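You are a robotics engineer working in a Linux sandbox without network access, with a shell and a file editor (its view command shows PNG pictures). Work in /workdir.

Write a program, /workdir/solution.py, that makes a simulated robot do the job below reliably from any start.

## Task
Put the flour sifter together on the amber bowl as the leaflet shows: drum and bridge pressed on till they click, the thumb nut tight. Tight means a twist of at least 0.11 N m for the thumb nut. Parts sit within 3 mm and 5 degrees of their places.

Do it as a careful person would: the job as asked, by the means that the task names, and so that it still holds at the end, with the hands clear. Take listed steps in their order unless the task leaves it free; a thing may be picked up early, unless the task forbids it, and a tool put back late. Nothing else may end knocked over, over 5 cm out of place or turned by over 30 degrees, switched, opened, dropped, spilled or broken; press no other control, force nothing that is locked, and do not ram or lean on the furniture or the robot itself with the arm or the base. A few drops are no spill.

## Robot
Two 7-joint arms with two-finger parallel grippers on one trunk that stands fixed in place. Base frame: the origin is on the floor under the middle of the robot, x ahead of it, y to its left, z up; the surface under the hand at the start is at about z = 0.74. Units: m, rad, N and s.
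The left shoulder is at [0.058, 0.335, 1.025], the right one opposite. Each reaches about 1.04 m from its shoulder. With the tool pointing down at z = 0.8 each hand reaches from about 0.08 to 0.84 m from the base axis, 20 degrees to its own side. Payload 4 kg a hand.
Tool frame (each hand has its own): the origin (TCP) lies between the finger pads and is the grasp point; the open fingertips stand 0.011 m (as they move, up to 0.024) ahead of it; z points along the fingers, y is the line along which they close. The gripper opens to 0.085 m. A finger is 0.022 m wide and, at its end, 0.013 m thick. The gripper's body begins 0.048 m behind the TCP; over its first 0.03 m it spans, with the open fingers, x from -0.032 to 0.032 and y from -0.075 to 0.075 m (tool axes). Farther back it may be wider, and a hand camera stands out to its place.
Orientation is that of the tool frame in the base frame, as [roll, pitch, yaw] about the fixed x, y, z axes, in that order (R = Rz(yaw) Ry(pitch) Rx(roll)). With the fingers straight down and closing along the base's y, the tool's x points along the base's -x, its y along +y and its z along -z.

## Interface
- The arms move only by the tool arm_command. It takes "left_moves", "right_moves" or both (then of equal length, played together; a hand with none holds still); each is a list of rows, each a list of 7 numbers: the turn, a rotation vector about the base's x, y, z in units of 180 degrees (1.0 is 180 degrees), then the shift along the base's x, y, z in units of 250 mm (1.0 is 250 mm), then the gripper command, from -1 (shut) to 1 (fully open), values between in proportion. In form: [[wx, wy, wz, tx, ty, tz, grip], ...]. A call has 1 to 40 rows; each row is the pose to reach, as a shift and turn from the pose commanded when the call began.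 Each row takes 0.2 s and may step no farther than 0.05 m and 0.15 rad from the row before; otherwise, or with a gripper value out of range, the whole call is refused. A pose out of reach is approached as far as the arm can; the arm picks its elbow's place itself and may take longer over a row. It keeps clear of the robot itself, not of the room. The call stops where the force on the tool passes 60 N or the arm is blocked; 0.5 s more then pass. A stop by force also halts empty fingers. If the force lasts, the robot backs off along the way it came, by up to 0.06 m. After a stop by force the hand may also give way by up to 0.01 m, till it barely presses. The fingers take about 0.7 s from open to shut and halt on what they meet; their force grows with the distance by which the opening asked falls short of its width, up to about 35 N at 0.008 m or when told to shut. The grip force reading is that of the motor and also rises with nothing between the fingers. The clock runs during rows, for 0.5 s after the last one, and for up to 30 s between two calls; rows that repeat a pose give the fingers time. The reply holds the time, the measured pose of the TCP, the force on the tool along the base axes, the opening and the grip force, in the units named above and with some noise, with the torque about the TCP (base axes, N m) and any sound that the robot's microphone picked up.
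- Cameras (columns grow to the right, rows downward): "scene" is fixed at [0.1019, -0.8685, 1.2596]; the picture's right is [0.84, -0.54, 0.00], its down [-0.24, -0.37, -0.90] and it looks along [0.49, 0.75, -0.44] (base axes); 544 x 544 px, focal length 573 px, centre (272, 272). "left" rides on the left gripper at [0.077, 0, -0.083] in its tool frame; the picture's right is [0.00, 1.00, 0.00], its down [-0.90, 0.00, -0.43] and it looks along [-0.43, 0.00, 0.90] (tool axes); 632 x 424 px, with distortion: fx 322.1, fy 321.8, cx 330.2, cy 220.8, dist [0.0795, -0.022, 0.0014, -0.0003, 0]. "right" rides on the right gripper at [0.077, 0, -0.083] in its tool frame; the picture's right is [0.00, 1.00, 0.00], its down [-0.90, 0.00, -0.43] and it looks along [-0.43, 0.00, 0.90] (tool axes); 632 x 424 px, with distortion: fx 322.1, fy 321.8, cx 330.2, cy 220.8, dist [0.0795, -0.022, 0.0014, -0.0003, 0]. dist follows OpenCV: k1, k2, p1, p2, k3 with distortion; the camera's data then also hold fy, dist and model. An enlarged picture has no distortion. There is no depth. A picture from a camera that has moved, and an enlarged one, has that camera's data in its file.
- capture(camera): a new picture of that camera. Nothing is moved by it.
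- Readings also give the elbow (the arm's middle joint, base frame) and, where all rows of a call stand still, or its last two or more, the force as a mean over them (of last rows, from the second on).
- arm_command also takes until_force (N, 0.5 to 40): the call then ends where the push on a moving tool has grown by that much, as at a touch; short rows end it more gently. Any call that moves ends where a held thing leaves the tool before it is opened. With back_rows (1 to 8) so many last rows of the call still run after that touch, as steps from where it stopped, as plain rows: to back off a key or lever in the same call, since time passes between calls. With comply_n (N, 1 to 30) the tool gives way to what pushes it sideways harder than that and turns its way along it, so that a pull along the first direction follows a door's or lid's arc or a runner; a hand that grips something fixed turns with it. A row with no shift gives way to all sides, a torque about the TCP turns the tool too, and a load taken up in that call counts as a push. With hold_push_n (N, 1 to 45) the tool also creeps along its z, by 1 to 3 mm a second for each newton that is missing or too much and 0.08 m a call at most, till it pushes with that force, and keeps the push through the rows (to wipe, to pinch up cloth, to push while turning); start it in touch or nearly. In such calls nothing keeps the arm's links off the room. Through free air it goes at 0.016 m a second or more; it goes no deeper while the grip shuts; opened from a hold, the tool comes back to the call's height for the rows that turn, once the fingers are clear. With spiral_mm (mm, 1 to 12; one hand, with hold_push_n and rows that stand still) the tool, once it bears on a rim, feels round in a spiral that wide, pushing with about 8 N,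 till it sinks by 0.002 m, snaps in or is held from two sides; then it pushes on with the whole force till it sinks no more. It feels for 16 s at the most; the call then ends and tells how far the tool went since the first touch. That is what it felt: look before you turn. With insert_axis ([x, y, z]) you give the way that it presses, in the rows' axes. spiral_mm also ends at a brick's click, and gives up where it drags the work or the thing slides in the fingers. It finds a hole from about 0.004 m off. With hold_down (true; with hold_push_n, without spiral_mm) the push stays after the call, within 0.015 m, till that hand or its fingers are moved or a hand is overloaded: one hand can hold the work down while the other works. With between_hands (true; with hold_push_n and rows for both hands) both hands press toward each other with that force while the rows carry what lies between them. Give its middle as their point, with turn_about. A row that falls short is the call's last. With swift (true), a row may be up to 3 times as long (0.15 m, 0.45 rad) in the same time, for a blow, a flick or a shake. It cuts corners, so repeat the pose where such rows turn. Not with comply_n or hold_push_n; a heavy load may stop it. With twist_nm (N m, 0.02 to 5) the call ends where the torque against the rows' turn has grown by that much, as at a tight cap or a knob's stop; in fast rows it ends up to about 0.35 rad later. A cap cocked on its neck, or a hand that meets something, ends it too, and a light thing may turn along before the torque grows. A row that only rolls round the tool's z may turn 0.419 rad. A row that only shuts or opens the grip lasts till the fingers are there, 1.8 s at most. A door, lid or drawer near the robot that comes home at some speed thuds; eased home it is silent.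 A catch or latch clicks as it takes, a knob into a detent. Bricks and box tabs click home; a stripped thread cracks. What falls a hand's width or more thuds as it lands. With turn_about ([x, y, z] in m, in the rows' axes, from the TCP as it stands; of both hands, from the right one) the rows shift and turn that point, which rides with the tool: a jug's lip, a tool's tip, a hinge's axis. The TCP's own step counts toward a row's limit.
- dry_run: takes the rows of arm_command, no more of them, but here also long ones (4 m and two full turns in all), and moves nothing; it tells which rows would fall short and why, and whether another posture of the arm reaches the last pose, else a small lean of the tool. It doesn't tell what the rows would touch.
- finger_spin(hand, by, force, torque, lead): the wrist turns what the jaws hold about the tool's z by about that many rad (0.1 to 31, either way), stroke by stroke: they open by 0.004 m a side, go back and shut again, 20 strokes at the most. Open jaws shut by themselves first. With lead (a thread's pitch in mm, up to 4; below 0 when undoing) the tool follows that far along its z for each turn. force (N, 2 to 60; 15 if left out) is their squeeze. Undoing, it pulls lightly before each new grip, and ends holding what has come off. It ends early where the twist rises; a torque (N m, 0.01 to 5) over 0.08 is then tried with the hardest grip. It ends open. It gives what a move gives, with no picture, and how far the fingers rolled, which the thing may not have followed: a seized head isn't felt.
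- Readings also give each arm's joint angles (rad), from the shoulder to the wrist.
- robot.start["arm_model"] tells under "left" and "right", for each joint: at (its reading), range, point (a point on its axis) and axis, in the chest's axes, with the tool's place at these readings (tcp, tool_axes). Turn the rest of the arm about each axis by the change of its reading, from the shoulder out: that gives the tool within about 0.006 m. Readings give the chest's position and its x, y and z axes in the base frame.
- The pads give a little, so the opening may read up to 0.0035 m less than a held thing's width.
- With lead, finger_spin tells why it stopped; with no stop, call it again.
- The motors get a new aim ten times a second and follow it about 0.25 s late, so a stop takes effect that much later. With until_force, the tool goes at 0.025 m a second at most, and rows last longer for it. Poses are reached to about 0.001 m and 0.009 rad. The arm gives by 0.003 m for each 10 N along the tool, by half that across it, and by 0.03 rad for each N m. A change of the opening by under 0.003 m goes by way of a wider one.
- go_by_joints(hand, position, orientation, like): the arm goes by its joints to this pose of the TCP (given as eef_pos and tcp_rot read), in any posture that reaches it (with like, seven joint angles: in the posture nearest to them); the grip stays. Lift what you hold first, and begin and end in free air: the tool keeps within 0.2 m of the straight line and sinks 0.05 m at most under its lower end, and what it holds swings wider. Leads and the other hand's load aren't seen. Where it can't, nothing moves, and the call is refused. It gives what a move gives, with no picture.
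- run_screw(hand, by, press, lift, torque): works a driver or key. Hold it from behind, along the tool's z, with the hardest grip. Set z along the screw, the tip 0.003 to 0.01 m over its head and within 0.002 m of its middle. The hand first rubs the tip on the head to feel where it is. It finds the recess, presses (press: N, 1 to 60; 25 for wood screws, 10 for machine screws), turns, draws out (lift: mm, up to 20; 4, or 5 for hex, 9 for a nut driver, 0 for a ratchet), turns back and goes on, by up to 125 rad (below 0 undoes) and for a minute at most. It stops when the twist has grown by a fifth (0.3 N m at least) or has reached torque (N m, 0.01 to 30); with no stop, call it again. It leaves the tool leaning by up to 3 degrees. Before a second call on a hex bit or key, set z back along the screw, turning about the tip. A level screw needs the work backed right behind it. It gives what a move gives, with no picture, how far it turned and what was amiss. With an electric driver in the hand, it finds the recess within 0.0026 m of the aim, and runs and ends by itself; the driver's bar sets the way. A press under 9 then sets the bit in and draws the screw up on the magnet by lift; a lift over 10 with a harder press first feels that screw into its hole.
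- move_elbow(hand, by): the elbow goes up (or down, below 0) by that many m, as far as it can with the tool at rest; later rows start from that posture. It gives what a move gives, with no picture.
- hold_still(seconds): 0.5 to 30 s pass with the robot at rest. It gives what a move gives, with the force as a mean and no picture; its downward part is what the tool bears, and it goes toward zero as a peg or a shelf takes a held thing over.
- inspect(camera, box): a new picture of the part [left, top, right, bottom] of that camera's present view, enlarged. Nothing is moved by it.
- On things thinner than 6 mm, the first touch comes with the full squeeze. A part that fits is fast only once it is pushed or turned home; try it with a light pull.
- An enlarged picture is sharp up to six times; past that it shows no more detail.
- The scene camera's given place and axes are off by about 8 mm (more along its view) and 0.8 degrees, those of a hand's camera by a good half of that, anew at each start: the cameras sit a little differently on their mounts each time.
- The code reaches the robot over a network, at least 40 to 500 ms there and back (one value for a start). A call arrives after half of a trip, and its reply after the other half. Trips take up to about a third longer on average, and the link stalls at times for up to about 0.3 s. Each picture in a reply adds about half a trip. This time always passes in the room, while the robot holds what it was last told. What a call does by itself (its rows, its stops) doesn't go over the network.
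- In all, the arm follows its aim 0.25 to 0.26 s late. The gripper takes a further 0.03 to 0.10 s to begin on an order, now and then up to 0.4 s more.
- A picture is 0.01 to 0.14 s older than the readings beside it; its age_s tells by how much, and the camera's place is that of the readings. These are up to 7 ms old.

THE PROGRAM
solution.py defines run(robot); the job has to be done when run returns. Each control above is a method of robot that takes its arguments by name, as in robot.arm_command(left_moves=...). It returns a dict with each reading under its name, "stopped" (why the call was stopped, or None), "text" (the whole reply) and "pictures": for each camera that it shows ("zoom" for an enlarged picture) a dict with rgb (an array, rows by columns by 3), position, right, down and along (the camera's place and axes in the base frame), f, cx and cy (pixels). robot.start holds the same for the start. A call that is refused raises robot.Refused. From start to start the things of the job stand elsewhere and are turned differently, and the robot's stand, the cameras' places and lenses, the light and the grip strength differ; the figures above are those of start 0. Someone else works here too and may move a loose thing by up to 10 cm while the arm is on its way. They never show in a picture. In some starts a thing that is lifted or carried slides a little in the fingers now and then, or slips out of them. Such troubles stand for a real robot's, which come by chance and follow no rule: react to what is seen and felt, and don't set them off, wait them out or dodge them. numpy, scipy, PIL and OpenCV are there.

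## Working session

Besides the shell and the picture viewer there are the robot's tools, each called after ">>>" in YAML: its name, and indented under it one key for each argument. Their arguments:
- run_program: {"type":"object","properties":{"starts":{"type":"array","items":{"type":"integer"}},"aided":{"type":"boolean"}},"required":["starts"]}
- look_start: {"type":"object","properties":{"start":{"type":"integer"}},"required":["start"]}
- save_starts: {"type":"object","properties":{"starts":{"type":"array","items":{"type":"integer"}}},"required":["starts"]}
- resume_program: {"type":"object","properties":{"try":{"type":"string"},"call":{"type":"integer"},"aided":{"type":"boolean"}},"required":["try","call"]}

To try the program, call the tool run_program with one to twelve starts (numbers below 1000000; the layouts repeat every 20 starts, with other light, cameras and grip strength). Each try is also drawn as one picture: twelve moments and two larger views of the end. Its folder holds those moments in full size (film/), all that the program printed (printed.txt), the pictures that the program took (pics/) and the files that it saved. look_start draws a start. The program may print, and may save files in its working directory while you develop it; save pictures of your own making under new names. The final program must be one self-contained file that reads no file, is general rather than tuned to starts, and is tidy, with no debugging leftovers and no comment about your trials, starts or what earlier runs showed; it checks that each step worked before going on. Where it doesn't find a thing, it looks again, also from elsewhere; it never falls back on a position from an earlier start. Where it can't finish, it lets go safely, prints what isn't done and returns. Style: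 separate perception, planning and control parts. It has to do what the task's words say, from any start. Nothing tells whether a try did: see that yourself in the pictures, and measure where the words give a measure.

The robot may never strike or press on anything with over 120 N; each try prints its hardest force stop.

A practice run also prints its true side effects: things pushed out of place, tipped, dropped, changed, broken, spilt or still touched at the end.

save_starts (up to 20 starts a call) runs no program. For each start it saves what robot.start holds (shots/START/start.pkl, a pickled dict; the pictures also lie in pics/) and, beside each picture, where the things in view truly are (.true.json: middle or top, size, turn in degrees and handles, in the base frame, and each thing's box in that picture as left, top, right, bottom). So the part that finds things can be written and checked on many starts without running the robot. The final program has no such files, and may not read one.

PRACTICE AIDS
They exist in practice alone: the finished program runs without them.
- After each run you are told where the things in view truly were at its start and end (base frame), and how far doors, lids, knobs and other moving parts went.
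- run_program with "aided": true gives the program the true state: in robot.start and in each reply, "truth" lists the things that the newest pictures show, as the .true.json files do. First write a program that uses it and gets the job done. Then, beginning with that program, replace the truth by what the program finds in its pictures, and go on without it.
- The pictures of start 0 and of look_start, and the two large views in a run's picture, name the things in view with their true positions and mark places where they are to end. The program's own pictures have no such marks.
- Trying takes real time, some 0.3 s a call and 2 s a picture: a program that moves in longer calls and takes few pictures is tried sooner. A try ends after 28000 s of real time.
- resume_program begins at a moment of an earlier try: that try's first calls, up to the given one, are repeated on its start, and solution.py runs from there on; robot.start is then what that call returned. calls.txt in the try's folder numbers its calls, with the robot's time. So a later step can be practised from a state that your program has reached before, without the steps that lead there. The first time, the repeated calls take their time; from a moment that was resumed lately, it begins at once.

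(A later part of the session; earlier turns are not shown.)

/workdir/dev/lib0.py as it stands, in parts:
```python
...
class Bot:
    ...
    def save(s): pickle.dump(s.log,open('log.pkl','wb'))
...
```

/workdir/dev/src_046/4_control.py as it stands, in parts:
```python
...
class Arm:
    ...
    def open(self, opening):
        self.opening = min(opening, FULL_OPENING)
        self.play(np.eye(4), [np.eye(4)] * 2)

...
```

>>> run_program:
  starts: [760,761,762,763,764,765,766,767,768,769]

```text
start 760: the program ran to its end; ended at 728 s after 317 calls; force stops 0; side effects: none; picture: runs/054_start760/film.png
truly, at the start (base frame, m): amber bowl middle [0.548, -0.069, 0.77], turned -65.0 degrees; sifter collar middle [0.407, 0.228, 0.757], turned -94.0 degrees; mesh disc middle [0.572, 0.183, 0.754], turned -91.0 degrees; sifter paddle middle [0.588, -0.373, 0.79], turned 3.0 degrees; sifter crank middle [0.617, -0.516, 0.762], turned 179.0 degrees; sifter drum middle [0.441, -0.406, 0.775], turned -170.0 degrees; sifter bridge middle [0.542, 0.385, 0.755], turned 43.0 degrees; thumb nut middle [0.474, -0.235, 0.747], turned 153.0 degrees; drum tray middle [0.51, -0.395, 0.746], turned -90.0 degrees; mesh tray middle [0.494, 0.224, 0.746], turned -91.0 degrees; sifter leaflet middle [0.792, -0.09, 0.873], turned -90.0 degrees
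truly, at the end (base frame, m): amber bowl middle [0.547, -0.069, 0.77], turned -65.0 degrees; sifter collar middle [0.546, -0.069, 0.803], turned -94.0 degrees; mesh disc middle [0.546, -0.07, 0.813], turned -91.0 degrees; sifter paddle middle [0.547, -0.069, 0.853], turned 1.0 degrees; sifter crank middle [0.547, -0.042, 0.894], turned 90.0 degrees; sifter drum middle [0.546, -0.088, 0.837], turned 180.0 degrees; sifter bridge middle [0.546, -0.069, 0.865], turned 0.0 degrees; thumb nut middle [0.547, -0.068, 0.895], turned 154.0 degrees; drum tray middle [0.51, -0.395, 0.746], turned -90.0 degrees; mesh tray middle [0.494, 0.224, 0.746], turned -91.0 degrees
Done: the sifter is together and its thumb nut is tight.

start 761: the program ran to its end; ended at 797 s after 333 calls; force stops 0; side effects: none; picture: runs/054_start761/film.png
truly, at the start (base frame, m): amber bowl middle [0.511, 0.041, 0.77], turned 173.0 degrees; sifter collar middle [0.355, 0.295, 0.757], turned -179.0 degrees; mesh disc middle [0.54, 0.247, 0.754], turned 30.0 degrees; sifter paddle middle [0.545, -0.245, 0.79], turned -45.0 degrees; sifter crank middle [0.352, -0.079, 0.758], turned -21.0 degrees; sifter drum middle [0.382, -0.269, 0.775], turned -180.0 degrees; sifter bridge middle [0.575, 0.373, 0.756], turned -178.0 degrees; thumb nut middle [0.449, -0.4, 0.751], turned -89.0 degrees; mesh tray middle [0.46, 0.315, 0.746], turned -90.0 degrees; drum tray middle [0.46, -0.295, 0.746], turned -90.0 degrees; sifter leaflet middle [0.742, 0.01, 0.873], turned -90.0 degrees
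truly, at the end (base frame, m): amber bowl middle [0.512, 0.041, 0.77], turned 173.0 degrees; sifter collar middle [0.513, 0.041, 0.803], turned -176.0 degrees; mesh disc middle [0.514, 0.042, 0.813], turned 32.0 degrees; sifter paddle middle [0.513, 0.041, 0.853], turned -90.0 degrees; sifter crank middle [0.513, 0.014, 0.894], turned -90.0 degrees; sifter drum middle [0.513, 0.06, 0.837], turned 0.0 degrees; sifter bridge middle [0.513, 0.041, 0.865], turned 180.0 degrees; thumb nut middle [0.513, 0.04, 0.895], turned -88.0 degrees; mesh tray middle [0.46, 0.315, 0.746], turned -90.0 degrees; drum tray middle [0.46, -0.295, 0.746], turned -90.0 degrees
Done: the sifter is together and its thumb nut is tight.

start 762: the program ran to its end; ended at 799 s after 367 calls; force stops 0; side effects: none; picture: runs/054_start762/film.png
truly, at the start (base frame, m): amber bowl middle [0.429, -0.078, 0.77], turned 112.0 degrees; sifter collar middle [0.376, 0.181, 0.757], turned -89.0 degrees; mesh disc middle [0.54, 0.2, 0.754], turned 17.0 degrees; sifter paddle middle [0.527, -0.312, 0.79], turned 57.0 degrees; sifter crank middle [0.4, -0.345, 0.762], turned 140.0 degrees; sifter drum middle [0.337, -0.459, 0.775], turned 87.0 degrees; sifter bridge middle [0.536, 0.306, 0.755], turned -176.0 degrees; thumb nut middle [0.602, -0.507, 0.751], turned -96.0 degrees; sifter leaflet middle [0.747, -0.04, 0.873], turned -89.0 degrees; mesh tray middle [0.454, 0.222, 0.746], turned -89.0 degrees; drum tray middle [0.46, -0.395, 0.746], turned -90.0 degrees
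truly, at the end (base frame, m): amber bowl middle [0.427, -0.078, 0.77], turned 110.0 degrees; sifter collar middle [0.426, -0.077, 0.803], turned -89.0 degrees; mesh disc middle [0.426, -0.079, 0.813], turned 18.0 degrees; sifter paddle middle [0.426, -0.077, 0.853], turned 89.0 degrees; sifter crank middle [0.428, -0.051, 0.894], turned 89.0 degrees; sifter drum middle [0.426, -0.096, 0.837], turned 179.0 degrees; sifter bridge middle [0.426, -0.077, 0.865], turned 179.0 degrees; thumb nut middle [0.427, -0.077, 0.895], turned -93.0 degrees; drum tray middle [0.46, -0.395, 0.746], turned -90.0 degrees; mesh tray middle [0.454, 0.222, 0.746], turned -89.0 degrees
Setback: the collar is not where it was.
Done: the sifter is together and its thumb nut is tight.

start 763: the program ran to its end; ended at 784 s after 362 calls; force stops 0; side effects: none; picture: runs/054_start763/film.png
truly, at the start (base frame, m): amber bowl middle [0.611, -0.11, 0.77], turned 34.0 degrees; sifter collar middle [0.472, 0.174, 0.757], turned -90.0 degrees; mesh disc middle [0.619, 0.207, 0.754], turned -176.0 degrees; sifter paddle middle [0.628, -0.392, 0.79], turned -173.0 degrees; sifter crank middle [0.628, -0.477, 0.762], turned 3.0 degrees; sifter drum middle [0.417, -0.34, 0.775], turned 76.0 degrees; sifter bridge middle [0.474, 0.32, 0.756], turned 44.0 degrees; thumb nut middle [0.453, -0.485, 0.751], turned 59.0 degrees; mesh tray middle [0.549, 0.215, 0.746], turned -90.0 degrees; drum tray middle [0.544, -0.4, 0.746], turned -87.0 degrees; sifter leaflet middle [0.847, -0.094, 0.873], turned -91.0 degrees
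truly, at the end (base frame, m): amber bowl middle [0.61, -0.111, 0.77], turned 34.0 degrees; sifter collar middle [0.609, -0.11, 0.803], turned -89.0 degrees; mesh disc middle [0.609, -0.111, 0.813], turned -174.0 degrees; sifter paddle middle [0.609, -0.11, 0.853], turned -175.0 degrees; sifter crank middle [0.607, -0.083, 0.894], turned 95.0 degrees; sifter drum middle [0.611, -0.129, 0.837], turned -175.0 degrees; sifter bridge middle [0.609, -0.11, 0.865], turned 5.0 degrees; thumb nut middle [0.609, -0.109, 0.895], turned 83.0 degrees; drum tray middle [0.544, -0.4, 0.746], turned -87.0 degrees
Setback: the thumb nut is not where it was.
Done: the sifter is together and its thumb nut is tight.

start 764: the program ran to its end; ended at 761 s after 350 calls; force stops 0; side effects: none; picture: runs/054_start764/film.png
truly, at the start (base frame, m): amber bowl middle [0.41, 0.038, 0.77], turned -141.0 degrees; sifter collar middle [0.394, 0.273, 0.757], turned 9.0 degrees; mesh disc middle [0.572, 0.243, 0.754], turned 104.0 degrees; sifter paddle middle [0.572, -0.231, 0.79], turned -26.0 degrees; sifter crank middle [0.601, -0.452, 0.758], turned 149.0 degrees; sifter drum middle [0.415, -0.194, 0.775], turned -180.0 degrees; sifter bridge middle [0.437, 0.447, 0.757], turned 143.0 degrees; thumb nut middle [0.419, -0.302, 0.751], turned 17.0 degrees; drum tray middle [0.493, -0.219, 0.746], turned -90.0 degrees; mesh tray middle [0.494, 0.302, 0.746], turned -91.0 degrees; sifter leaflet middle [0.794, 0.009, 0.873], turned -90.0 degrees
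truly, at the end (base frame, m): amber bowl middle [0.411, 0.038, 0.77], turned -141.0 degrees; sifter collar middle [0.412, 0.039, 0.803], turned 8.0 degrees; mesh disc middle [0.412, 0.039, 0.813], turned 104.0 degrees; sifter paddle middle [0.412, 0.038, 0.853], turned 2.0 degrees; sifter crank middle [0.412, 0.011, 0.894], turned -88.0 degrees; sifter drum middle [0.412, 0.057, 0.837], turned 0.0 degrees; sifter bridge middle [0.412, 0.039, 0.865], turned -179.0 degrees; thumb nut middle [0.412, 0.037, 0.895], turned 19.0 degrees; mesh tray middle [0.494, 0.302, 0.746], turned -91.0 degrees; drum tray middle [0.493, -0.219, 0.746], turned -90.0 degrees
Setback: the collar is not where it was.
Done: the sifter is together and its thumb nut is tight.

start 765: the program ran to its end; ended at 790 s after 355 calls; force stops 0; side effects: none; picture: runs/054_start765/film.png
truly, at the start (base frame, m): amber bowl middle [0.467, -0.011, 0.77], turned 177.0 degrees; sifter collar middle [0.346, 0.218, 0.757], turned -141.0 degrees; mesh disc middle [0.531, 0.228, 0.754], turned -87.0 degrees; sifter paddle middle [0.523, -0.302, 0.79], turned 22.0 degrees; sifter crank middle [0.339, -0.415, 0.762], turned 12.0 degrees; sifter drum middle [0.375, -0.306, 0.775], turned 179.0 degrees; sifter bridge middle [0.436, 0.406, 0.757], turned -22.0 degrees; thumb nut middle [0.298, -0.14, 0.747], turned -141.0 degrees; mesh tray middle [0.451, 0.264, 0.746], turned -87.0 degrees; drum tray middle [0.452, -0.333, 0.746], turned -91.0 degrees; sifter leaflet middle [0.744, -0.034, 0.873], turned -89.0 degrees
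truly, at the end (base frame, m): amber bowl middle [0.465, -0.012, 0.77], turned 175.0 degrees; sifter collar middle [0.464, -0.011, 0.803], turned -142.0 degrees; mesh disc middle [0.464, -0.012, 0.813], turned -86.0 degrees; sifter paddle middle [0.465, -0.011, 0.853], turned -2.0 degrees; sifter crank middle [0.465, 0.016, 0.894], turned 89.0 degrees; sifter drum middle [0.464, -0.03, 0.837], turned 179.0 degrees; sifter bridge middle [0.464, -0.011, 0.865], turned -1.0 degrees; thumb nut middle [0.465, -0.01, 0.895], turned -142.0 degrees; drum tray middle [0.452, -0.333, 0.746], turned -91.0 degrees; mesh tray middle [0.451, 0.264, 0.746], turned -87.0 degrees
Done: the sifter is together and its thumb nut is tight.

start 766: the program ran to its end; ended at 805 s after 354 calls; force stops 0; side effects: none; picture: runs/054_start766/film.png
truly, at the start (base frame, m): amber bowl middle [0.643, 0.015, 0.77], turned -55.0 degrees; sifter collar middle [0.469, 0.224, 0.757], turned -91.0 degrees; mesh disc middle [0.648, 0.245, 0.754], turned 76.0 degrees; sifter paddle middle [0.657, -0.284, 0.79], turned 102.0 degrees; sifter crank middle [0.665, -0.461, 0.762], turned 145.0 degrees; sifter drum middle [0.462, -0.301, 0.775], turned -47.0 degrees; sifter bridge middle [0.612, 0.383, 0.757], turned 143.0 degrees; thumb nut middle [0.639, -0.521, 0.747], turned -15.0 degrees; mesh tray middle [0.547, 0.262, 0.746], turned -91.0 degrees; drum tray middle [0.549, -0.362, 0.746], turned -92.0 degrees
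truly, at the end (base frame, m): amber bowl middle [0.642, 0.015, 0.77], turned -56.0 degrees; sifter collar middle [0.641, 0.015, 0.803], turned -106.0 degrees; mesh disc middle [0.641, 0.014, 0.813], turned 75.0 degrees; sifter paddle middle [0.641, 0.015, 0.853], turned 91.0 degrees; sifter crank middle [0.641, 0.042, 0.894], turned 91.0 degrees; sifter drum middle [0.641, -0.003, 0.837], turned 180.0 degrees; sifter bridge middle [0.641, 0.015, 0.865], turned 180.0 degrees; thumb nut middle [0.641, 0.016, 0.895], turned -10.0 degrees; drum tray middle [0.549, -0.362, 0.746], turned -92.0 degrees; mesh tray middle [0.547, 0.262, 0.746], turned -91.0 degrees
Setback: the right arm finds no way.
Done: the sifter is together and its thumb nut is tight.

start 767: the program ran to its end; ended at 735 s after 311 calls; force stops 0; side effects: none; picture: runs/054_start767/film.png
truly, at the start (base frame, m): amber bowl middle [0.512, 0.109, 0.77], turned -27.0 degrees; sifter collar middle [0.425, 0.422, 0.757], turned -9.0 degrees; mesh disc middle [0.573, 0.368, 0.754], turned -92.0 degrees; sifter paddle middle [0.6, -0.172, 0.79], turned -67.0 degrees; sifter crank middle [0.531, -0.334, 0.762], turned 162.0 degrees; sifter drum middle [0.42, -0.192, 0.775], turned 176.0 degrees; sifter bridge middle [0.446, 0.552, 0.757], turned -31.0 degrees; thumb nut middle [0.456, -0.026, 0.747], turned 94.0 degrees; mesh tray middle [0.496, 0.41, 0.746], turned -92.0 degrees; drum tray middle [0.496, -0.223, 0.746], turned -94.0 degrees
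truly, at the end (base frame, m): amber bowl middle [0.513, 0.11, 0.77], turned -29.0 degrees; sifter collar middle [0.514, 0.109, 0.803], turned -11.0 degrees; mesh disc middle [0.515, 0.11, 0.813], turned -99.0 degrees; sifter paddle middle [0.514, 0.109, 0.853], turned -92.0 degrees; sifter crank middle [0.512, 0.082, 0.894], turned -93.0 degrees; sifter drum middle [0.515, 0.128, 0.837], turned -2.0 degrees; sifter bridge middle [0.514, 0.109, 0.865], turned -2.0 degrees; thumb nut middle [0.514, 0.108, 0.895], turned 89.0 degrees; mesh tray middle [0.496, 0.41, 0.746], turned -92.0 degrees; drum tray middle [0.496, -0.223, 0.746], turned -94.0 degrees
Done: the sifter is together and its thumb nut is tight.

start 768: the program ran to its end; ended at 936 s after 383 calls; force stops 0; side effects: none; picture: runs/054_start768/film.png
truly, at the start (base frame, m): amber bowl middle [0.388, 0.148, 0.77], turned 76.0 degrees; sifter collar middle [0.38, 0.377, 0.757], turned -89.0 degrees; mesh disc middle [0.547, 0.405, 0.754], turned 6.0 degrees; sifter paddle middle [0.565, 0.029, 0.786], turned -172.0 degrees; sifter crank middle [0.526, -0.298, 0.762], turned 161.0 degrees; sifter drum middle [0.319, -0.193, 0.775], turned 82.0 degrees; sifter bridge middle [0.367, 0.537, 0.757], turned 86.0 degrees; thumb nut middle [0.386, -0.297, 0.751], turned -31.0 degrees; mesh tray middle [0.457, 0.418, 0.746], turned -89.0 degrees; drum tray middle [0.442, -0.201, 0.746], turned -90.0 degrees; sifter leaflet middle [0.742, 0.11, 0.873], turned -90.0 degrees
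truly, at the end (base frame, m): amber bowl middle [0.389, 0.148, 0.77], turned 76.0 degrees; sifter collar middle [0.39, 0.148, 0.803], turned -89.0 degrees; mesh disc middle [0.39, 0.148, 0.813], turned 12.0 degrees; sifter paddle middle [0.39, 0.148, 0.853], turned -179.0 degrees; sifter crank middle [0.39, 0.121, 0.894], turned -89.0 degrees; sifter drum middle [0.39, 0.167, 0.837], turned 0.0 degrees; sifter bridge middle [0.39, 0.148, 0.865], turned 180.0 degrees; thumb nut middle [0.39, 0.147, 0.895], turned -24.0 degrees; mesh tray middle [0.457, 0.418, 0.746], turned -89.0 degrees; drum tray middle [0.442, -0.201, 0.746], turned -90.0 degrees
Setback: the mesh disc is not where it was.
Done: the sifter is together and its thumb nut is tight.

start 769: the program ran to its end; ended at 813 s after 328 calls; force stops 0; side effects: none; picture: runs/054_start769/film.png
truly, at the start (base frame, m): amber bowl middle [0.454, 0.103, 0.77], turned 140.0 degrees; sifter collar middle [0.296, 0.351, 0.757], turned 45.0 degrees; mesh disc middle [0.479, 0.45, 0.754], turned 11.0 degrees; sifter paddle middle [0.464, -0.18, 0.79], turned 89.0 degrees; sifter crank middle [0.483, -0.28, 0.762], turned 3.0 degrees; sifter drum middle [0.301, -0.242, 0.775], turned 17.0 degrees; sifter bridge middle [0.327, 0.508, 0.755], turned 11.0 degrees; thumb nut middle [0.307, 0.053, 0.747], turned 57.0 degrees; mesh tray middle [0.408, 0.433, 0.746], turned -90.0 degrees; drum tray middle [0.399, -0.204, 0.746], turned -87.0 degrees; sifter leaflet middle [0.693, 0.134, 0.873], turned -89.0 degrees
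truly, at the end (base frame, m): amber bowl middle [0.454, 0.103, 0.77], turned 140.0 degrees; sifter collar middle [0.455, 0.103, 0.803], turned 43.0 degrees; mesh disc middle [0.456, 0.103, 0.813], turned 10.0 degrees; sifter paddle middle [0.455, 0.103, 0.853], turned 90.0 degrees; sifter crank middle [0.455, 0.076, 0.894], turned -90.0 degrees; sifter drum middle [0.456, 0.122, 0.837], turned -1.0 degrees; sifter bridge middle [0.455, 0.103, 0.865], turned -2.0 degrees; thumb nut middle [0.455, 0.102, 0.895], turned 74.0 degrees; mesh tray middle [0.408, 0.433, 0.746], turned -90.0 degrees; drum tray middle [0.399, -0.204, 0.746], turned -87.0 degrees
Done: the sifter is together and its thumb nut is tight.
```

```bash
cd /workdir; cmp solution.py dev/final_054.py && echo same; wc -l solution.py; ls -d runs/054_*; ls runs/054_*760* runs/054_*760*/pics | head -80
```

```text
same
1774 solution.py
runs/054_start760
runs/054_start761
runs/054_start762
runs/054_start763
runs/054_start764
runs/054_start765
runs/054_start766
runs/054_start767
runs/054_start768
runs/054_start769
runs/054_start760:
calls.txt
film
film.png
pics
printed.txt
solution.py

runs/054_start760/pics:
000_left.json
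000_left.png
000_right.json
000_right.png
000_scene.json
000_scene.png
008_left.json
008_left.png
011_left.json
011_left.png
015_left.json
015_left.png
018_left.json
018_left.png
022_zoom.json
022_zoom.png
026_zoom.json
026_zoom.png
029_zoom.json
029_zoom.png
033_zoom.json
033_zoom.png
036_zoom.json
036_zoom.png
040_zoom.json
040_zoom.png
043_zoom.json
043_zoom.png
048_right.json
048_right.png
052_right.json
052_right.png
055_right.json
055_right.png
059_right.json
059_right.png
063_zoom.json
063_zoom.png
066_zoom.json
066_zoom.png
070_zoom.json
070_zoom.png
073_zoom.json
073_zoom.png
077_zoom.json
077_zoom.png
080_zoom.json
080_zoom.png
084_zoom.json
084_zoom.png
091_zoom.json
091_zoom.png
095_zoom.json
095_zoom.png
102_zoom.json
102_zoom.png
105_zoom.json
105_zoom.png
114_zoom.json
114_zoom.png
117_zoom.json
117_zoom.png
123_zoom.json
123_zoom.png
126_zoom.json
126_zoom.png
133_zoom.json
133_zoom.png
136_zoom.json
136_zoom.png
145_zoom.json
```

```bash
cd /workdir; for s in 762 763 764 766 768; do echo == $s; cat runs/054_start$s/printed.txt; done; python3 - <<'E'
import glob
from PIL import Image, ImageDraw
ims=[]
for s in range(760,770):
    f=sorted(glob.glob(f'runs/054_start{s}/pics/*zoom*.png'))[-1]
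    im=Image.open(f).convert('RGB').resize((400,int(400*Image.open(f).size[1]/Image.open(f).size[0])))
    ImageDraw.Draw(im).text((4,4),f'{s} {f[-12:]}',fill=(255,255,0))
    ims.append(im)
h=max(i.size[1] for i in ims)
M=Image.new('RGB',(400*4,h*3))
for k,i in enumerate(ims): M.paste(i,(400*(k%4),h*(k//4)))
M.save('/tmp/m054.png')
E
```

```text
== 762
Setback: the collar is not where it was.
Done: the sifter is together and its thumb nut is tight.
== 763
Setback: the thumb nut is not where it was.
Done: the sifter is together and its thumb nut is tight.
== 764
Setback: the collar is not where it was.
Done: the sifter is together and its thumb nut is tight.
== 766
Setback: the right arm finds no way.
Done: the sifter is together and its thumb nut is tight.
== 768
Setback: the mesh disc is not where it was.
Done: the sifter is together and its thumb nut is tight.
```

View /tmp/m054.png

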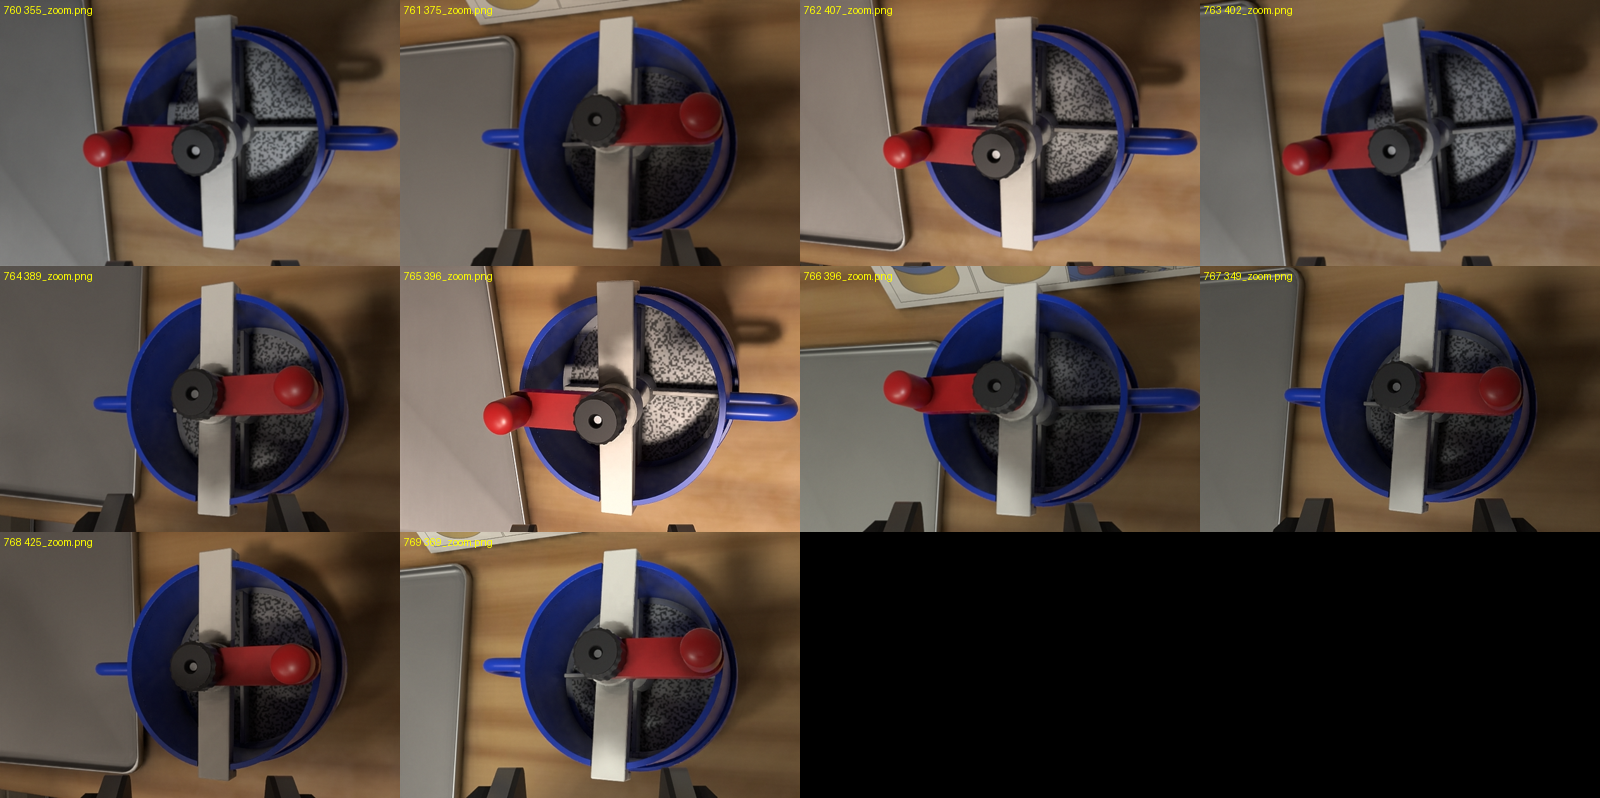

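```bash
cd /workdir; head -c 1500 runs/054_start766/calls.txt; echo; wc -l runs/054_start766/calls.txt; grep -n "finds no way" -B25 -A5 solution.py | head -150
```

```text
1 4.8 s arm_command
2 5.9 s arm_command
3 6.2 s dry_run
4 11.6 s arm_command
5 12.9 s arm_command
6 13.1 s capture
7 13.4 s dry_run
8 15.3 s arm_command
9 15.5 s capture
10 15.8 s dry_run
11 18.3 s arm_command
12 18.4 s capture
13 18.8 s dry_run
14 21.1 s arm_command
15 21.2 s capture
16 23.8 s dry_run
17 26.7 s arm_command
18 26.9 s capture
19 27.2 s dry_run
20 29.3 s arm_command
21 29.5 s capture
22 29.8 s dry_run
23 32.1 s arm_command
24 32.3 s capture
25 32.7 s dry_run
26 35.0 s arm_command
27 35.1 s capture
28 42.0 s dry_run
29 43.8 s arm_command
30 44.0 s inspect
31 44.4 s dry_run
32 48.4 s arm_command
33 48.6 s inspect
34 48.9 s dry_run
35 50.8 s arm_command
36 51.0 s inspect
37 51.4 s dry_run
38 55.5 s arm_command
39 55.7 s inspect
40 56.1 s dry_run
41 58.6 s arm_command
42 58.8 s inspect
43 59.1 s dry_run
44 63.1 s arm_command
45 63.3 s inspect
46 63.7 s dry_run
47 65.6 s arm_command
48 65.8 s inspect
49 71.1 s arm_command
50 71.3 s dry_run
51 73.4 s arm_command
52 73.6 s capture
53 73.9 s dry_run
54 76.0 s arm_command
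55 76.1 s capture
56 76.5 s dry_run
57 78.9 s arm_command
58 79.1 s capture
59 79.4 s dry_run
60 81.7 s arm_command
61 81.9 s capture
62 86.5 s dry_run
63 88.7 s arm_command
64 88.9 s inspect
65 89.3 s dry_run
66 93.0 s arm_command
67 93.3 s inspect
68 93.6 s dry_run
69 95.5 s arm_command
70 95.7 s inspect
71 96.0 s dry_run
72 100.3 s arm_command
73 100.5 s inspect
74 100.8 s dry_run
75 103.3 s arm_command
76 103.5 s inspect
77 103.9 s dry_run
78 108.1
351 runs/054_start766/calls.txt
1265-        """Take it that the whole stack has gone with this member of it."""
1266-        old = self.stack[member]
1267-        spin = wrap(yaw_of(pose) - yaw_of(old), member.period) if member.period else 0.0
1268-        change = upright(place_of(pose), spin) @ shift(*-place_of(old))
1269-        self.stack = {shape: change @ at for shape, at in self.stack.items()}
1270-
1271-    def follow_turn(self, member, views):
1272-        """Note how a member of the stack that turns freely is turned now."""
1273-        pose = self.stack[member]
1274-        fit = fit_shape(member, pose, views, (1, 1, 1, 1.5, 3, 10),
1275-                        others=self.hiding(member, pose))
1276-        if fit.support > 0.5:
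1277-            self.stack[member] = upright(place_of(pose), yaw_of(fit.pose))
1278-
1279-    def fly(self, arm, end):
1280-        part, hang, girth, step = None, 0.055, 0.1, 0.04
1281-        if arm.load:
1282-            part, held, step = arm.load.part, arm.load.pose, 0.025
1283-            lean = max(np.hypot(*tool[:2, 2]) for tool in (arm.pose, end))
1284-            hang = held[2, 3] + leeway(part, held)
1285-            girth = np.hypot(*held[:2, 3]) + part.radius + 0.15 * lean
1286-        if not arm.move(*route(arm.pose, end, self.things(part), hang, girth), step=step):
1287-            level = skyline(self.things(part), end[None, :3, 3], 2.0) + hang + 0.05
1288-            arm.rise(max(level - arm.pose[2, 3], 0), step)
1289-            if not arm.untangle(shift(z=max(level - end[2, 3], 0)) @ end):
1290:                raise Setback(f"the {arm.side} arm finds no way")
1291-            arm.move(end, step=step)
1292-
1293-    def park(self, arm):
1294-        if arm not in self.parked:
1295-            rest = upright((0.37, 0.56 * arm.sign, 1.0), np.pi) @ DOWN
```

```bash
cd /workdir; sed -n 1,420p solution.py
```

```text
"""Assemble the flour sifter on the amber bowl.

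The file has five parts: geometry (shapes of the parts and of the hand), perception (finding
and measuring parts with the hand cameras), planning (choosing hands, grasps and postures),
control (moving one arm) and the job itself (the leaflet's steps, each with its check).
Poses are 4 x 4 matrices in the base frame. Shapes are written in mm and stored in m.
"""
import re
from collections import Counter, namedtuple
from contextlib import contextmanager, suppress
from itertools import dropwhile, islice, product

import cv2
import numpy as np
from scipy.optimize import least_squares
from scipy.spatial.transform import Rotation

# ======================================================================================
# Geometry
# ======================================================================================

MM = 1e-3
DEG = np.pi / 180
TABLE = 0.74
TRAY_FLOOR = 4 * MM
TRAY_RIM = 12 * MM


def shift(x=0.0, y=0.0, z=0.0):
    pose = np.eye(4)
    pose[:3, 3] = x, y, z
    return pose


def turn(x=0.0, y=0.0, z=0.0):
    pose = np.eye(4)
    pose[:3, :3] = Rotation.from_rotvec([x, y, z]).as_matrix()
    return pose


def twist(six):
    return shift(*six[:3]) @ turn(*six[3:])


def inverse(pose):
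    return np.linalg.inv(pose)


def carry(pose, points):
    return np.asarray(points) @ pose[:3, :3].T + pose[:3, 3]


def place_of(pose):
    return pose[:3, 3].copy()


def yaw_of(pose):
    return np.arctan2(pose[1, 0], pose[0, 0])


def tilt_of(pose):
    return np.arccos(np.clip(pose[2, 2], -1, 1))


def tipped(pose):
    return tilt_of(pose) > 30 * DEG


def upright(place, yaw=0.0):
    return shift(*place) @ turn(z=yaw)


def rotation_between(start, end):
    return Rotation.from_matrix(end[:3, :3] @ start[:3, :3].T).as_rotvec()


def wrap(angle, period=2 * np.pi):
    return (angle + period / 2) % period - period / 2


def apart(first, second):
    """Horizontal distance between two poses."""
    return np.linalg.norm(first[:2, 3] - second[:2, 3])


DOWN = turn(y=np.pi)
CAMERA_TILT = 25.5 * DEG
CAMERA_IN_TOOL = shift(76.9 * MM, 0, -83.3 * MM) @ turn(y=-CAMERA_TILT) @ turn(z=np.pi / 2)


def corner_distance(*excess):
    outside = np.sqrt(sum(np.maximum(e, 0) ** 2 for e in excess))
    return outside + np.minimum(np.maximum.reduce(excess), 0)


class Tube:
    """An upright tube, or a rod if its inner radius is 0."""

    def __init__(self, inner, outer, low, high, x=0):
        self.inner = inner * MM if inner else -1.0
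        self.outer, self.low, self.high, self.x = outer * MM, low * MM, high * MM, x * MM

    def distance(self, points):
        radius, z = np.hypot(points[..., 0] - self.x, points[..., 1]), points[..., 2]
        return corner_distance(np.maximum(radius - self.outer, self.inner - radius),
                               np.maximum(self.low - z, z - self.high))


class Block:
    """A box given by its ranges along x, y and z."""

    def __init__(self, *ranges):
        self.low, self.high = np.sort(ranges).T * MM

    def distance(self, points):
        excess = np.maximum(self.low - points, points - self.high)
        return corner_distance(*np.moveaxis(excess, -1, 0))

    def grid(self, spacing):
        axes = [np.linspace(a, b, int((b - a) / spacing) + 2) for a, b in zip(self.low, self.high)]
        return np.stack(np.meshgrid(*axes), -1).reshape(-1, 3)


def arc(radius, z, start=0, end=360, x=0):
    angles = np.linspace(start, end, max(int(abs(end - start) / 2), 8) + 1) * DEG
    return np.column_stack([x + radius * np.cos(angles), radius * np.sin(angles),
                            np.full(len(angles), z)])


def line(*corners):
    return np.array(corners, float)


def with_turns(curves, count):
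    """The curves and their copies, turned evenly about z."""
    return [carry(turn(z=2 * np.pi * k / count), curve) for k in range(count) for curve in curves]


def sample_curves(curves, spacing):
    """Evenly spaced points on polylines (mm), and the unit tangents there."""
    points, tangents = [], []
    for curve in curves:
        run = np.r_[0, np.cumsum(np.linalg.norm(np.diff(curve, axis=0), axis=1))]
        count = max(int(run[-1] / spacing), 2)
        at = (np.arange(count) + 0.5) * run[-1] / count
        before, after = (np.column_stack([np.interp(at + d, run, c) for c in curve.T])
                         for d in (-0.1, 0.1))
        points.append((before + after) / 2 * MM)
        tangents.append((after - before) / np.linalg.norm(after - before, axis=1)[:, None])
    return np.vstack(points), np.vstack(tangents)


def unobstructed(eye, points, distance):
    """Which points are seen from the eye, past a volume given by its distance function."""
    rays = eye - points
    rays /= np.linalg.norm(rays, axis=1)[:, None]
    steps = np.r_[np.arange(0.7, 12, 1.2), np.arange(12, 130, 2.2)] * MM
    probes = (points[:, None] + steps[:, None] * rays[:, None]).astype(np.float32)
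    return distance(probes).min(1) > -0.2 * MM


class Shape:
    """What is known of a thing. Its origin is the middle of its foot, z points up.

    solids, cuts: its volume. edges: its sharp edges. rounds: tubes whose flanks show as outlines.
    outline: the edges at about one height by which it is searched for. period: its symmetry
    about z (0 if round).
    """

    def __init__(self, name, colour, period, solids, outline=(), edges=(), rounds=(), cuts=(),
                 spacing=2.0):
        self.name, self.colour, self.period = name, colour, period
        self.solids, self.cuts, self.rounds = solids, cuts, rounds
        self.outline, self.spacing = outline, spacing
        self.points, self.tangents = sample_curves([*outline, *edges], spacing)
        self.middle = (self.points.min(0) + self.points.max(0)) / 2
        self.radius = np.linalg.norm(self.points[:, :2], axis=1).max()
        self.height = max(np.max(solid.high if isinstance(solid, Tube) else solid.high[2])
                          for solid in solids)

    def distance(self, points):
        gap = np.minimum.reduce([solid.distance(points) for solid in self.solids])
        return np.maximum.reduce([gap, *(-cut.distance(points) for cut in self.cuts)])

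    def edges_from(self, eye):
        """Edge points and tangents for an eye at this place in the shape's frame."""
        points, tangents = [self.points], [self.tangents]
        for tube in self.rounds:
            away = eye[:2] - (tube.x, 0)
            if np.linalg.norm(away) < 1.5 * tube.outer:
                continue
            heights = np.arange(tube.low, tube.high, self.spacing * MM)
            for side in (-1, 1):
                angle = np.arctan2(away[1], away[0]) + side * np.arccos(
                    tube.outer / np.linalg.norm(away))
                foot = tube.x + tube.outer * np.cos(angle), tube.outer * np.sin(angle), 0
                points.append(foot + np.outer(heights, (0, 0, 1)))
                tangents.append(np.tile((0.0, 0.0, 1.0), (len(heights), 1)))
        return np.vstack(points), np.vstack(tangents)

    def plan(self, rest):
        """Points and tangents of the level edges that show from above, at this resting pose."""
        if not tipped(rest):
            return sample_curves(self.outline, 1.0)
        eye = carry(inverse(rest), (0, 0, 1))
        points, tangents = self.edges_from(eye)
        shown = (abs(tangents @ rest[2, :3]) < 0.6) & unobstructed(eye, points, self.distance)
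        return carry(rest, points[shown]), tangents[shown] @ rest[:3, :3].T


BOWL = Shape(
    "bowl", "amber", 0, [Tube(57, 60, 0, 60)],
    outline=[arc(60, 60)], edges=[arc(57, 60)], rounds=[Tube(0, 60, 3, 58)], spacing=2.5)

COLLAR = Shape(
    "collar", "blue", 0, [Tube(60.6, 64.3, 10, 25.5), Tube(50, 64, 10, 13), Tube(50, 56, 1, 10)],
    outline=[arc(64.4, 26.75)],
    edges=[arc(49.92, 13), arc(60.5, 25.5), arc(64.4, 10.3)], spacing=2.5)

MESH = Shape(
    "mesh disc", "grey", 0, [Tube(0, 60, 0, 2.5), Tube(0, 6, 0, 18)],
    outline=[arc(60.2, 2.5), arc(52.6, 2.7)], rounds=[Tube(0, 6, 5, 18)], spacing=2.0)

DRUM = Shape(
    "drum", "blue", 2 * np.pi, [Tube(56.5, 60, 0, 62), Block((-4.2, 4.2), (59, 95), (50, 57)),
                                Block((-4.2, 4.2), (88, 95), (19, 57))],
    cuts=[Block((-70, 70), (-10.5, 10.5), (54.4, 70))],
    outline=with_turns([arc(59.92, 62, 10.1, 169.9), arc(56.5, 62, 10.7, 169.3)], 2)
    + [line((x, 62, 54), (x, 84, 54)) for x in (-4.4, 4.4)],
    edges=with_turns([line((59.1, y, 55), (59.1, y, 62), (55.5, y, 62), (55.5, y, 55))
                      for y in (-10.5, 10.5)] + [arc(r, 54.4, -10, 10) for r in (56.5, 60)], 2)
    + [arc(59.9, 1.2), arc(56.6, 0.7)], rounds=[Tube(0, 60, 3, 55)], spacing=2.5)
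HANDLE = np.linspace((0, 70, 54), (0, 92, 52), 8) * MM  # along the top of the drum's handle

PADDLE = Shape(
    "paddle", "white", np.pi / 2,
    [Tube(0, 10.5, 0, 20), Tube(0, 5, 0, 71), Block((-3.5, 3.5), (-3.5, 3.5), (70, 81)),
     Tube(0, 2.8, 80, 91), Block((-52, 52), (-1.4, 1.4), (1, 12.5)),
     Block((-1.4, 1.4), (-52, 52), (1, 12.5))],
    outline=with_turns([line((12, -1.4, 12.5), (52, -1.4, 12.5), (52, 1.4, 12.5),
                             (12, 1.4, 12.5))], 4),
    edges=with_turns([line((12, y, 1), (52, y, 1), (52, y, 12)) for y in (-1.4, 1.4)], 4)
    + [arc(10.4, 20.7), arc(5, 71)],
    rounds=[Tube(0, 10.5, 2, 20), Tube(0, 5, 26, 71), Tube(0, 2.9, 82, 90)], spacing=1.5)

BRIDGE = Shape(
    "bridge", "white", np.pi,
    [Block((-66, 66), (-10, 10), (7.4, 13.7)), Tube(0, 14, 7.4, 21),
     Block((-66, -62), (-10, 10), (0, 8)), Block((62, 66), (-10, 10), (0, 8))],
    cuts=[Tube(0, 5.4, 0, 30)],
    outline=with_turns([line((11, -10, 13.9), (66, -10, 13.9), (66, 10, 13.9), (11, 10, 13.9))], 2),
    edges=with_turns([line((11, y, 7.4), (62, y, 7.4), (62, y, 0), (66, y, 0), (66, y, 13))
                      for y in (-10, 10)] + [line((66, -10, 0), (66, 10, 0))], 2)
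    + [arc(14.05, 21.4), arc(5.55, 22)], rounds=[Tube(0, 14, 8, 21)], spacing=1.5)

CRANK_THROW = 50 * MM
CRANK = Shape(
    "crank", "red", 2 * np.pi,
    [Block((0, 50), (-10, 10), (0, 10)), Tube(0, 10, 0, 10), Tube(0, 9.4, 0, 10, x=50),
     Tube(0, 9, 10, 34, x=50), Tube(0, 5, 30, 37, x=50)],
    cuts=[Block((-3.9, 3.9), (-3.9, 3.9), (-1, 11))],
    outline=[line((0, y, 10), (48, y, 10)) for y in (-10, 10)] + [arc(10, 10, 90, 270)]
    + with_turns([line((3.9, -3.9, 10), (3.9, 3.9, 10))], 4),
    edges=[line((0, y, 0), (48, y, 0)) for y in (-10, 10)] + [arc(10, 0, 90, 270)]
    + [arc(9.8, z, -80, 80, x=50) for z in (0, 10)],
    rounds=[Tube(0, 9, 15, 33, x=50)], spacing=1.0)

TOP_MOUTH, FOOT_MOUTH = 3.73, 4.35  # radii of the countersinks at the ends of the nut's bore
NUT = Shape(
    "thumb nut", "black", 0, [Tube(3.3, 12.6, 2, 12), Tube(3.4, 11, 0, 13.7)],
    outline=[arc(12.95, 12), arc(3.4, 13.6)],
    edges=[arc(11, 14), arc(12.95, 2), arc(FOOT_MOUTH, 0)],
    rounds=[Tube(0, 13, 3, 12)], spacing=0.7)

# How the small parts may come to lie when they fall.
STANDING = np.eye(4)
TIPPED = {CRANK: [shift(z=10 * MM) @ turn(x=angle * DEG) for angle in (92, -92, 62, -62)],
          NUT: [shift(z=13 * MM) @ turn(x=90 * DEG) @ shift(z=-7 * MM)]}
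END_OVER_END = shift(z=14 * MM) @ turn(x=np.pi)  # the nut upside down

TRAY = Shape(
    "tray", "grey", np.pi, [Block((-170, 170), (-140, 140), (0, 12))],
    cuts=[Block((-161, 161), (-131, 131), (4, 20))],
    outline=with_turns([line((170, -122, 10), (170, 122, 10)),
                        line((-152, 140, 10), (152, 140, 10))], 2), spacing=5.0)

FULL_OPENING = 0.085


def finger_length(width):
    """How far the fingertips stand ahead of the TCP at this opening."""
    return np.interp(width, [0, 0.03, 0.05, 0.07, 0.085], [0.024, 0.0235, 0.021, 0.0165, 0.011])


def hand_blocks(width):
    """The hand at this opening, in the tool's frame: first the two fingers, then the rest."""
    half, tip = width / 2 / MM, finger_length(width) / MM
    fingers = [Block((-11, 11), (s * half, s * (half + 13)), (tip - 40, tip)) for s in (-1, 1)]
    links = [Block((-18, 18), (s * (half - 1), s * (half + 32)), (tip - 58, tip - 39))
             for s in (-1, 1)]
    return fingers + links + [Block((-20, 20), (-76, 76), (-95, -34)),
                              Block((-58, 40), (-40, 40), (-340, -85)),
                              Block((40, 98), (-22, 22), (-125, -86)),
                              Block((30, 76), (-46, 46), (-166, -134))]


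# ======================================================================================
# Perception
# ======================================================================================

Fit = namedtuple("Fit", "pose support colour")
Trace = namedtuple("Trace", "view points pixels normals response")
PROFILE_STEP = 0.5
INDEPENDENT_POINTS = 60
CLEAR_FIT = 0.82  # a merit that no other place or thing comes up to
# How far a held part may have slid (a spread for fit_shape), and how much better it must then fit.
SLIDES = [((0.8, 0.8, 0.3, 0.4, 0.4, 1), 0.0), ((3, 1, 4, 2, 6, 3), 0.05),
          ((6, 1, 8, 4, 12, 6), 0.09)]


def ramp(value, low, high):
    return np.clip((value - low) / (high - low), 0, 1)


def colour_share(colour, rgb, usual):
    """How well each pixel suits a part's colour, from 0 to 1; usual is the scene's brightness."""
    red, green, blue = np.moveaxis(rgb.astype(np.float32) + 8, -1, 0)
    light = (red + green + blue) / 3 / usual
    neutral = ramp(abs(red - blue) / np.maximum(red, blue), 0.42, 0.27)
    if colour == "blue":
        return ramp(1 - np.maximum(red, green) / blue, 0.12, 0.3)
    if colour == "red":
        return ramp(1 - green / red, 0.25, 0.45) * ramp((green - blue) / red, 0.2, 0.1)
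    if colour == "amber":
        return ramp(1 - blue / red, 0.3, 0.55) * ramp((green - blue) / red, 0.03, 0.12)
    if colour == "black":
        return neutral * ramp(light, 1.0, 0.65)
    if colour == "white":
        return neutral * ramp(light, 0.5, 0.95)
    return neutral


def gradients(rgb, blur):
    """Colour gradients along the columns and rows, relative to the brightness nearby."""
    image = cv2.GaussianBlur(rgb.astype(np.float32), (0, 0), blur)
    light = 2 * (cv2.GaussianBlur(image.mean(2), (0, 0), 4) + 20)[..., None]
    return [cv2.Sobel(image, -1, dx, 1 - dx, ksize=1) / light for dx in (1, 0)]


def look_up(image, pixels):
    pixels = pixels.astype(np.float32)
    return cv2.remap(image, pixels[..., 0], pixels[..., 1], cv2.INTER_LINEAR)


class View:
    """A picture of a hand camera; mount is how that camera sits off its stated place."""

    def __init__(self, picture, mount, width):
        self.rgb, self.mount = picture["rgb"], mount
        axes = np.column_stack([picture["right"], picture["down"], picture["along"]])
        self.stated = shift(*picture["position"]) @ turn(*Rotation.from_matrix(axes).as_rotvec())
        self.tool = self.stated @ inverse(CAMERA_IN_TOOL)
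        self.focal = np.array([picture["f"], picture.get("fy", picture["f"])])
        self.centre = np.array([picture["cx"], picture["cy"]]) - 0.5
        self.lens = picture.get("dist")
        self.hand = hand_blocks(width)[:5]
        self.usual = np.percentile(self.rgb.mean(2), 60) + 8
        self.slopes = gradients(self.rgb, 0.9)
        self.faint = max(0.012, 2.5 * np.median(np.linalg.norm(self.slopes[0], axis=2)))

    @property
    def camera(self):
        return self.stated @ self.mount

    def project(self, points, mount=None):
        seen = carry(inverse(self.camera if mount is None else self.stated @ mount), points)
        flat = seen[..., :2] / np.maximum(seen[..., 2:], 0.01)
        if self.lens is not None:
            k1, k2, p1, p2 = self.lens[:4]
            x, y = flat[..., 0], flat[..., 1]
            square = np.minimum(x * x + y * y, 2.0)
            flat = flat * (1 + k1 * square + k2 * square ** 2)[..., None] + np.stack(
                [2 * p1 * x * y + p2 * (square + 2 * x * x),
                 2 * p2 * x * y + p1 * (square + 2 * y * y)], -1)
        return flat * self.focal + self.centre

    def shares(self, colour, points):
        """How well the pixels at these points suit a colour."""
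        return colour_share(colour, look_up(self.rgb, self.project(points)[None])[0], self.usual)

    def outside(self, *bodies):
        """A mask of the picture without its border and these convex bodies, given as points."""
        mask = np.zeros(self.rgb.shape[:2], np.uint8)
        mask[3:-3, 3:-3] = 1
        for body in bodies:
            hull = cv2.convexHull(np.clip(self.project(body), -5000, 5000).astype(np.int32))
            cv2.fillConvexPoly(mask, hull, 0)
        return mask

    def sees(self, points, things):
        """Which points lie in the picture, hidden neither by the hand nor by (shape, pose)s."""
        eye, pixels = place_of(self.camera), self.project(points)
        seen = np.all((pixels > 3) & (pixels < np.array(self.rgb.shape[1::-1]) - 4), axis=1)
        volumes = [(shape.distance, pose) for shape, pose in things]
        volumes.append((lambda p: np.minimum.reduce([b.distance(p) for b in self.hand]) - MM,
                        self.tool))
        for distance, pose in volumes:
            if seen.any():
                back = inverse(pose)
                seen[seen] = unobstructed(carry(back, eye), carry(back, points[seen]), distance)
        return seen

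    def pixels_per_metre(self, point):
        return self.focal[0] / carry(inverse(self.camera), point)[2]


def trace_edges(view, shape, pose, reach, others=()):
    """Edge strength along the normal of each visible edge point, up to reach pixels each way."""
    points, tangents = shape.edges_from(carry(inverse(pose), place_of(view.camera)))
    points, tangents = carry(pose, points), tangents @ pose[:3, :3].T
```

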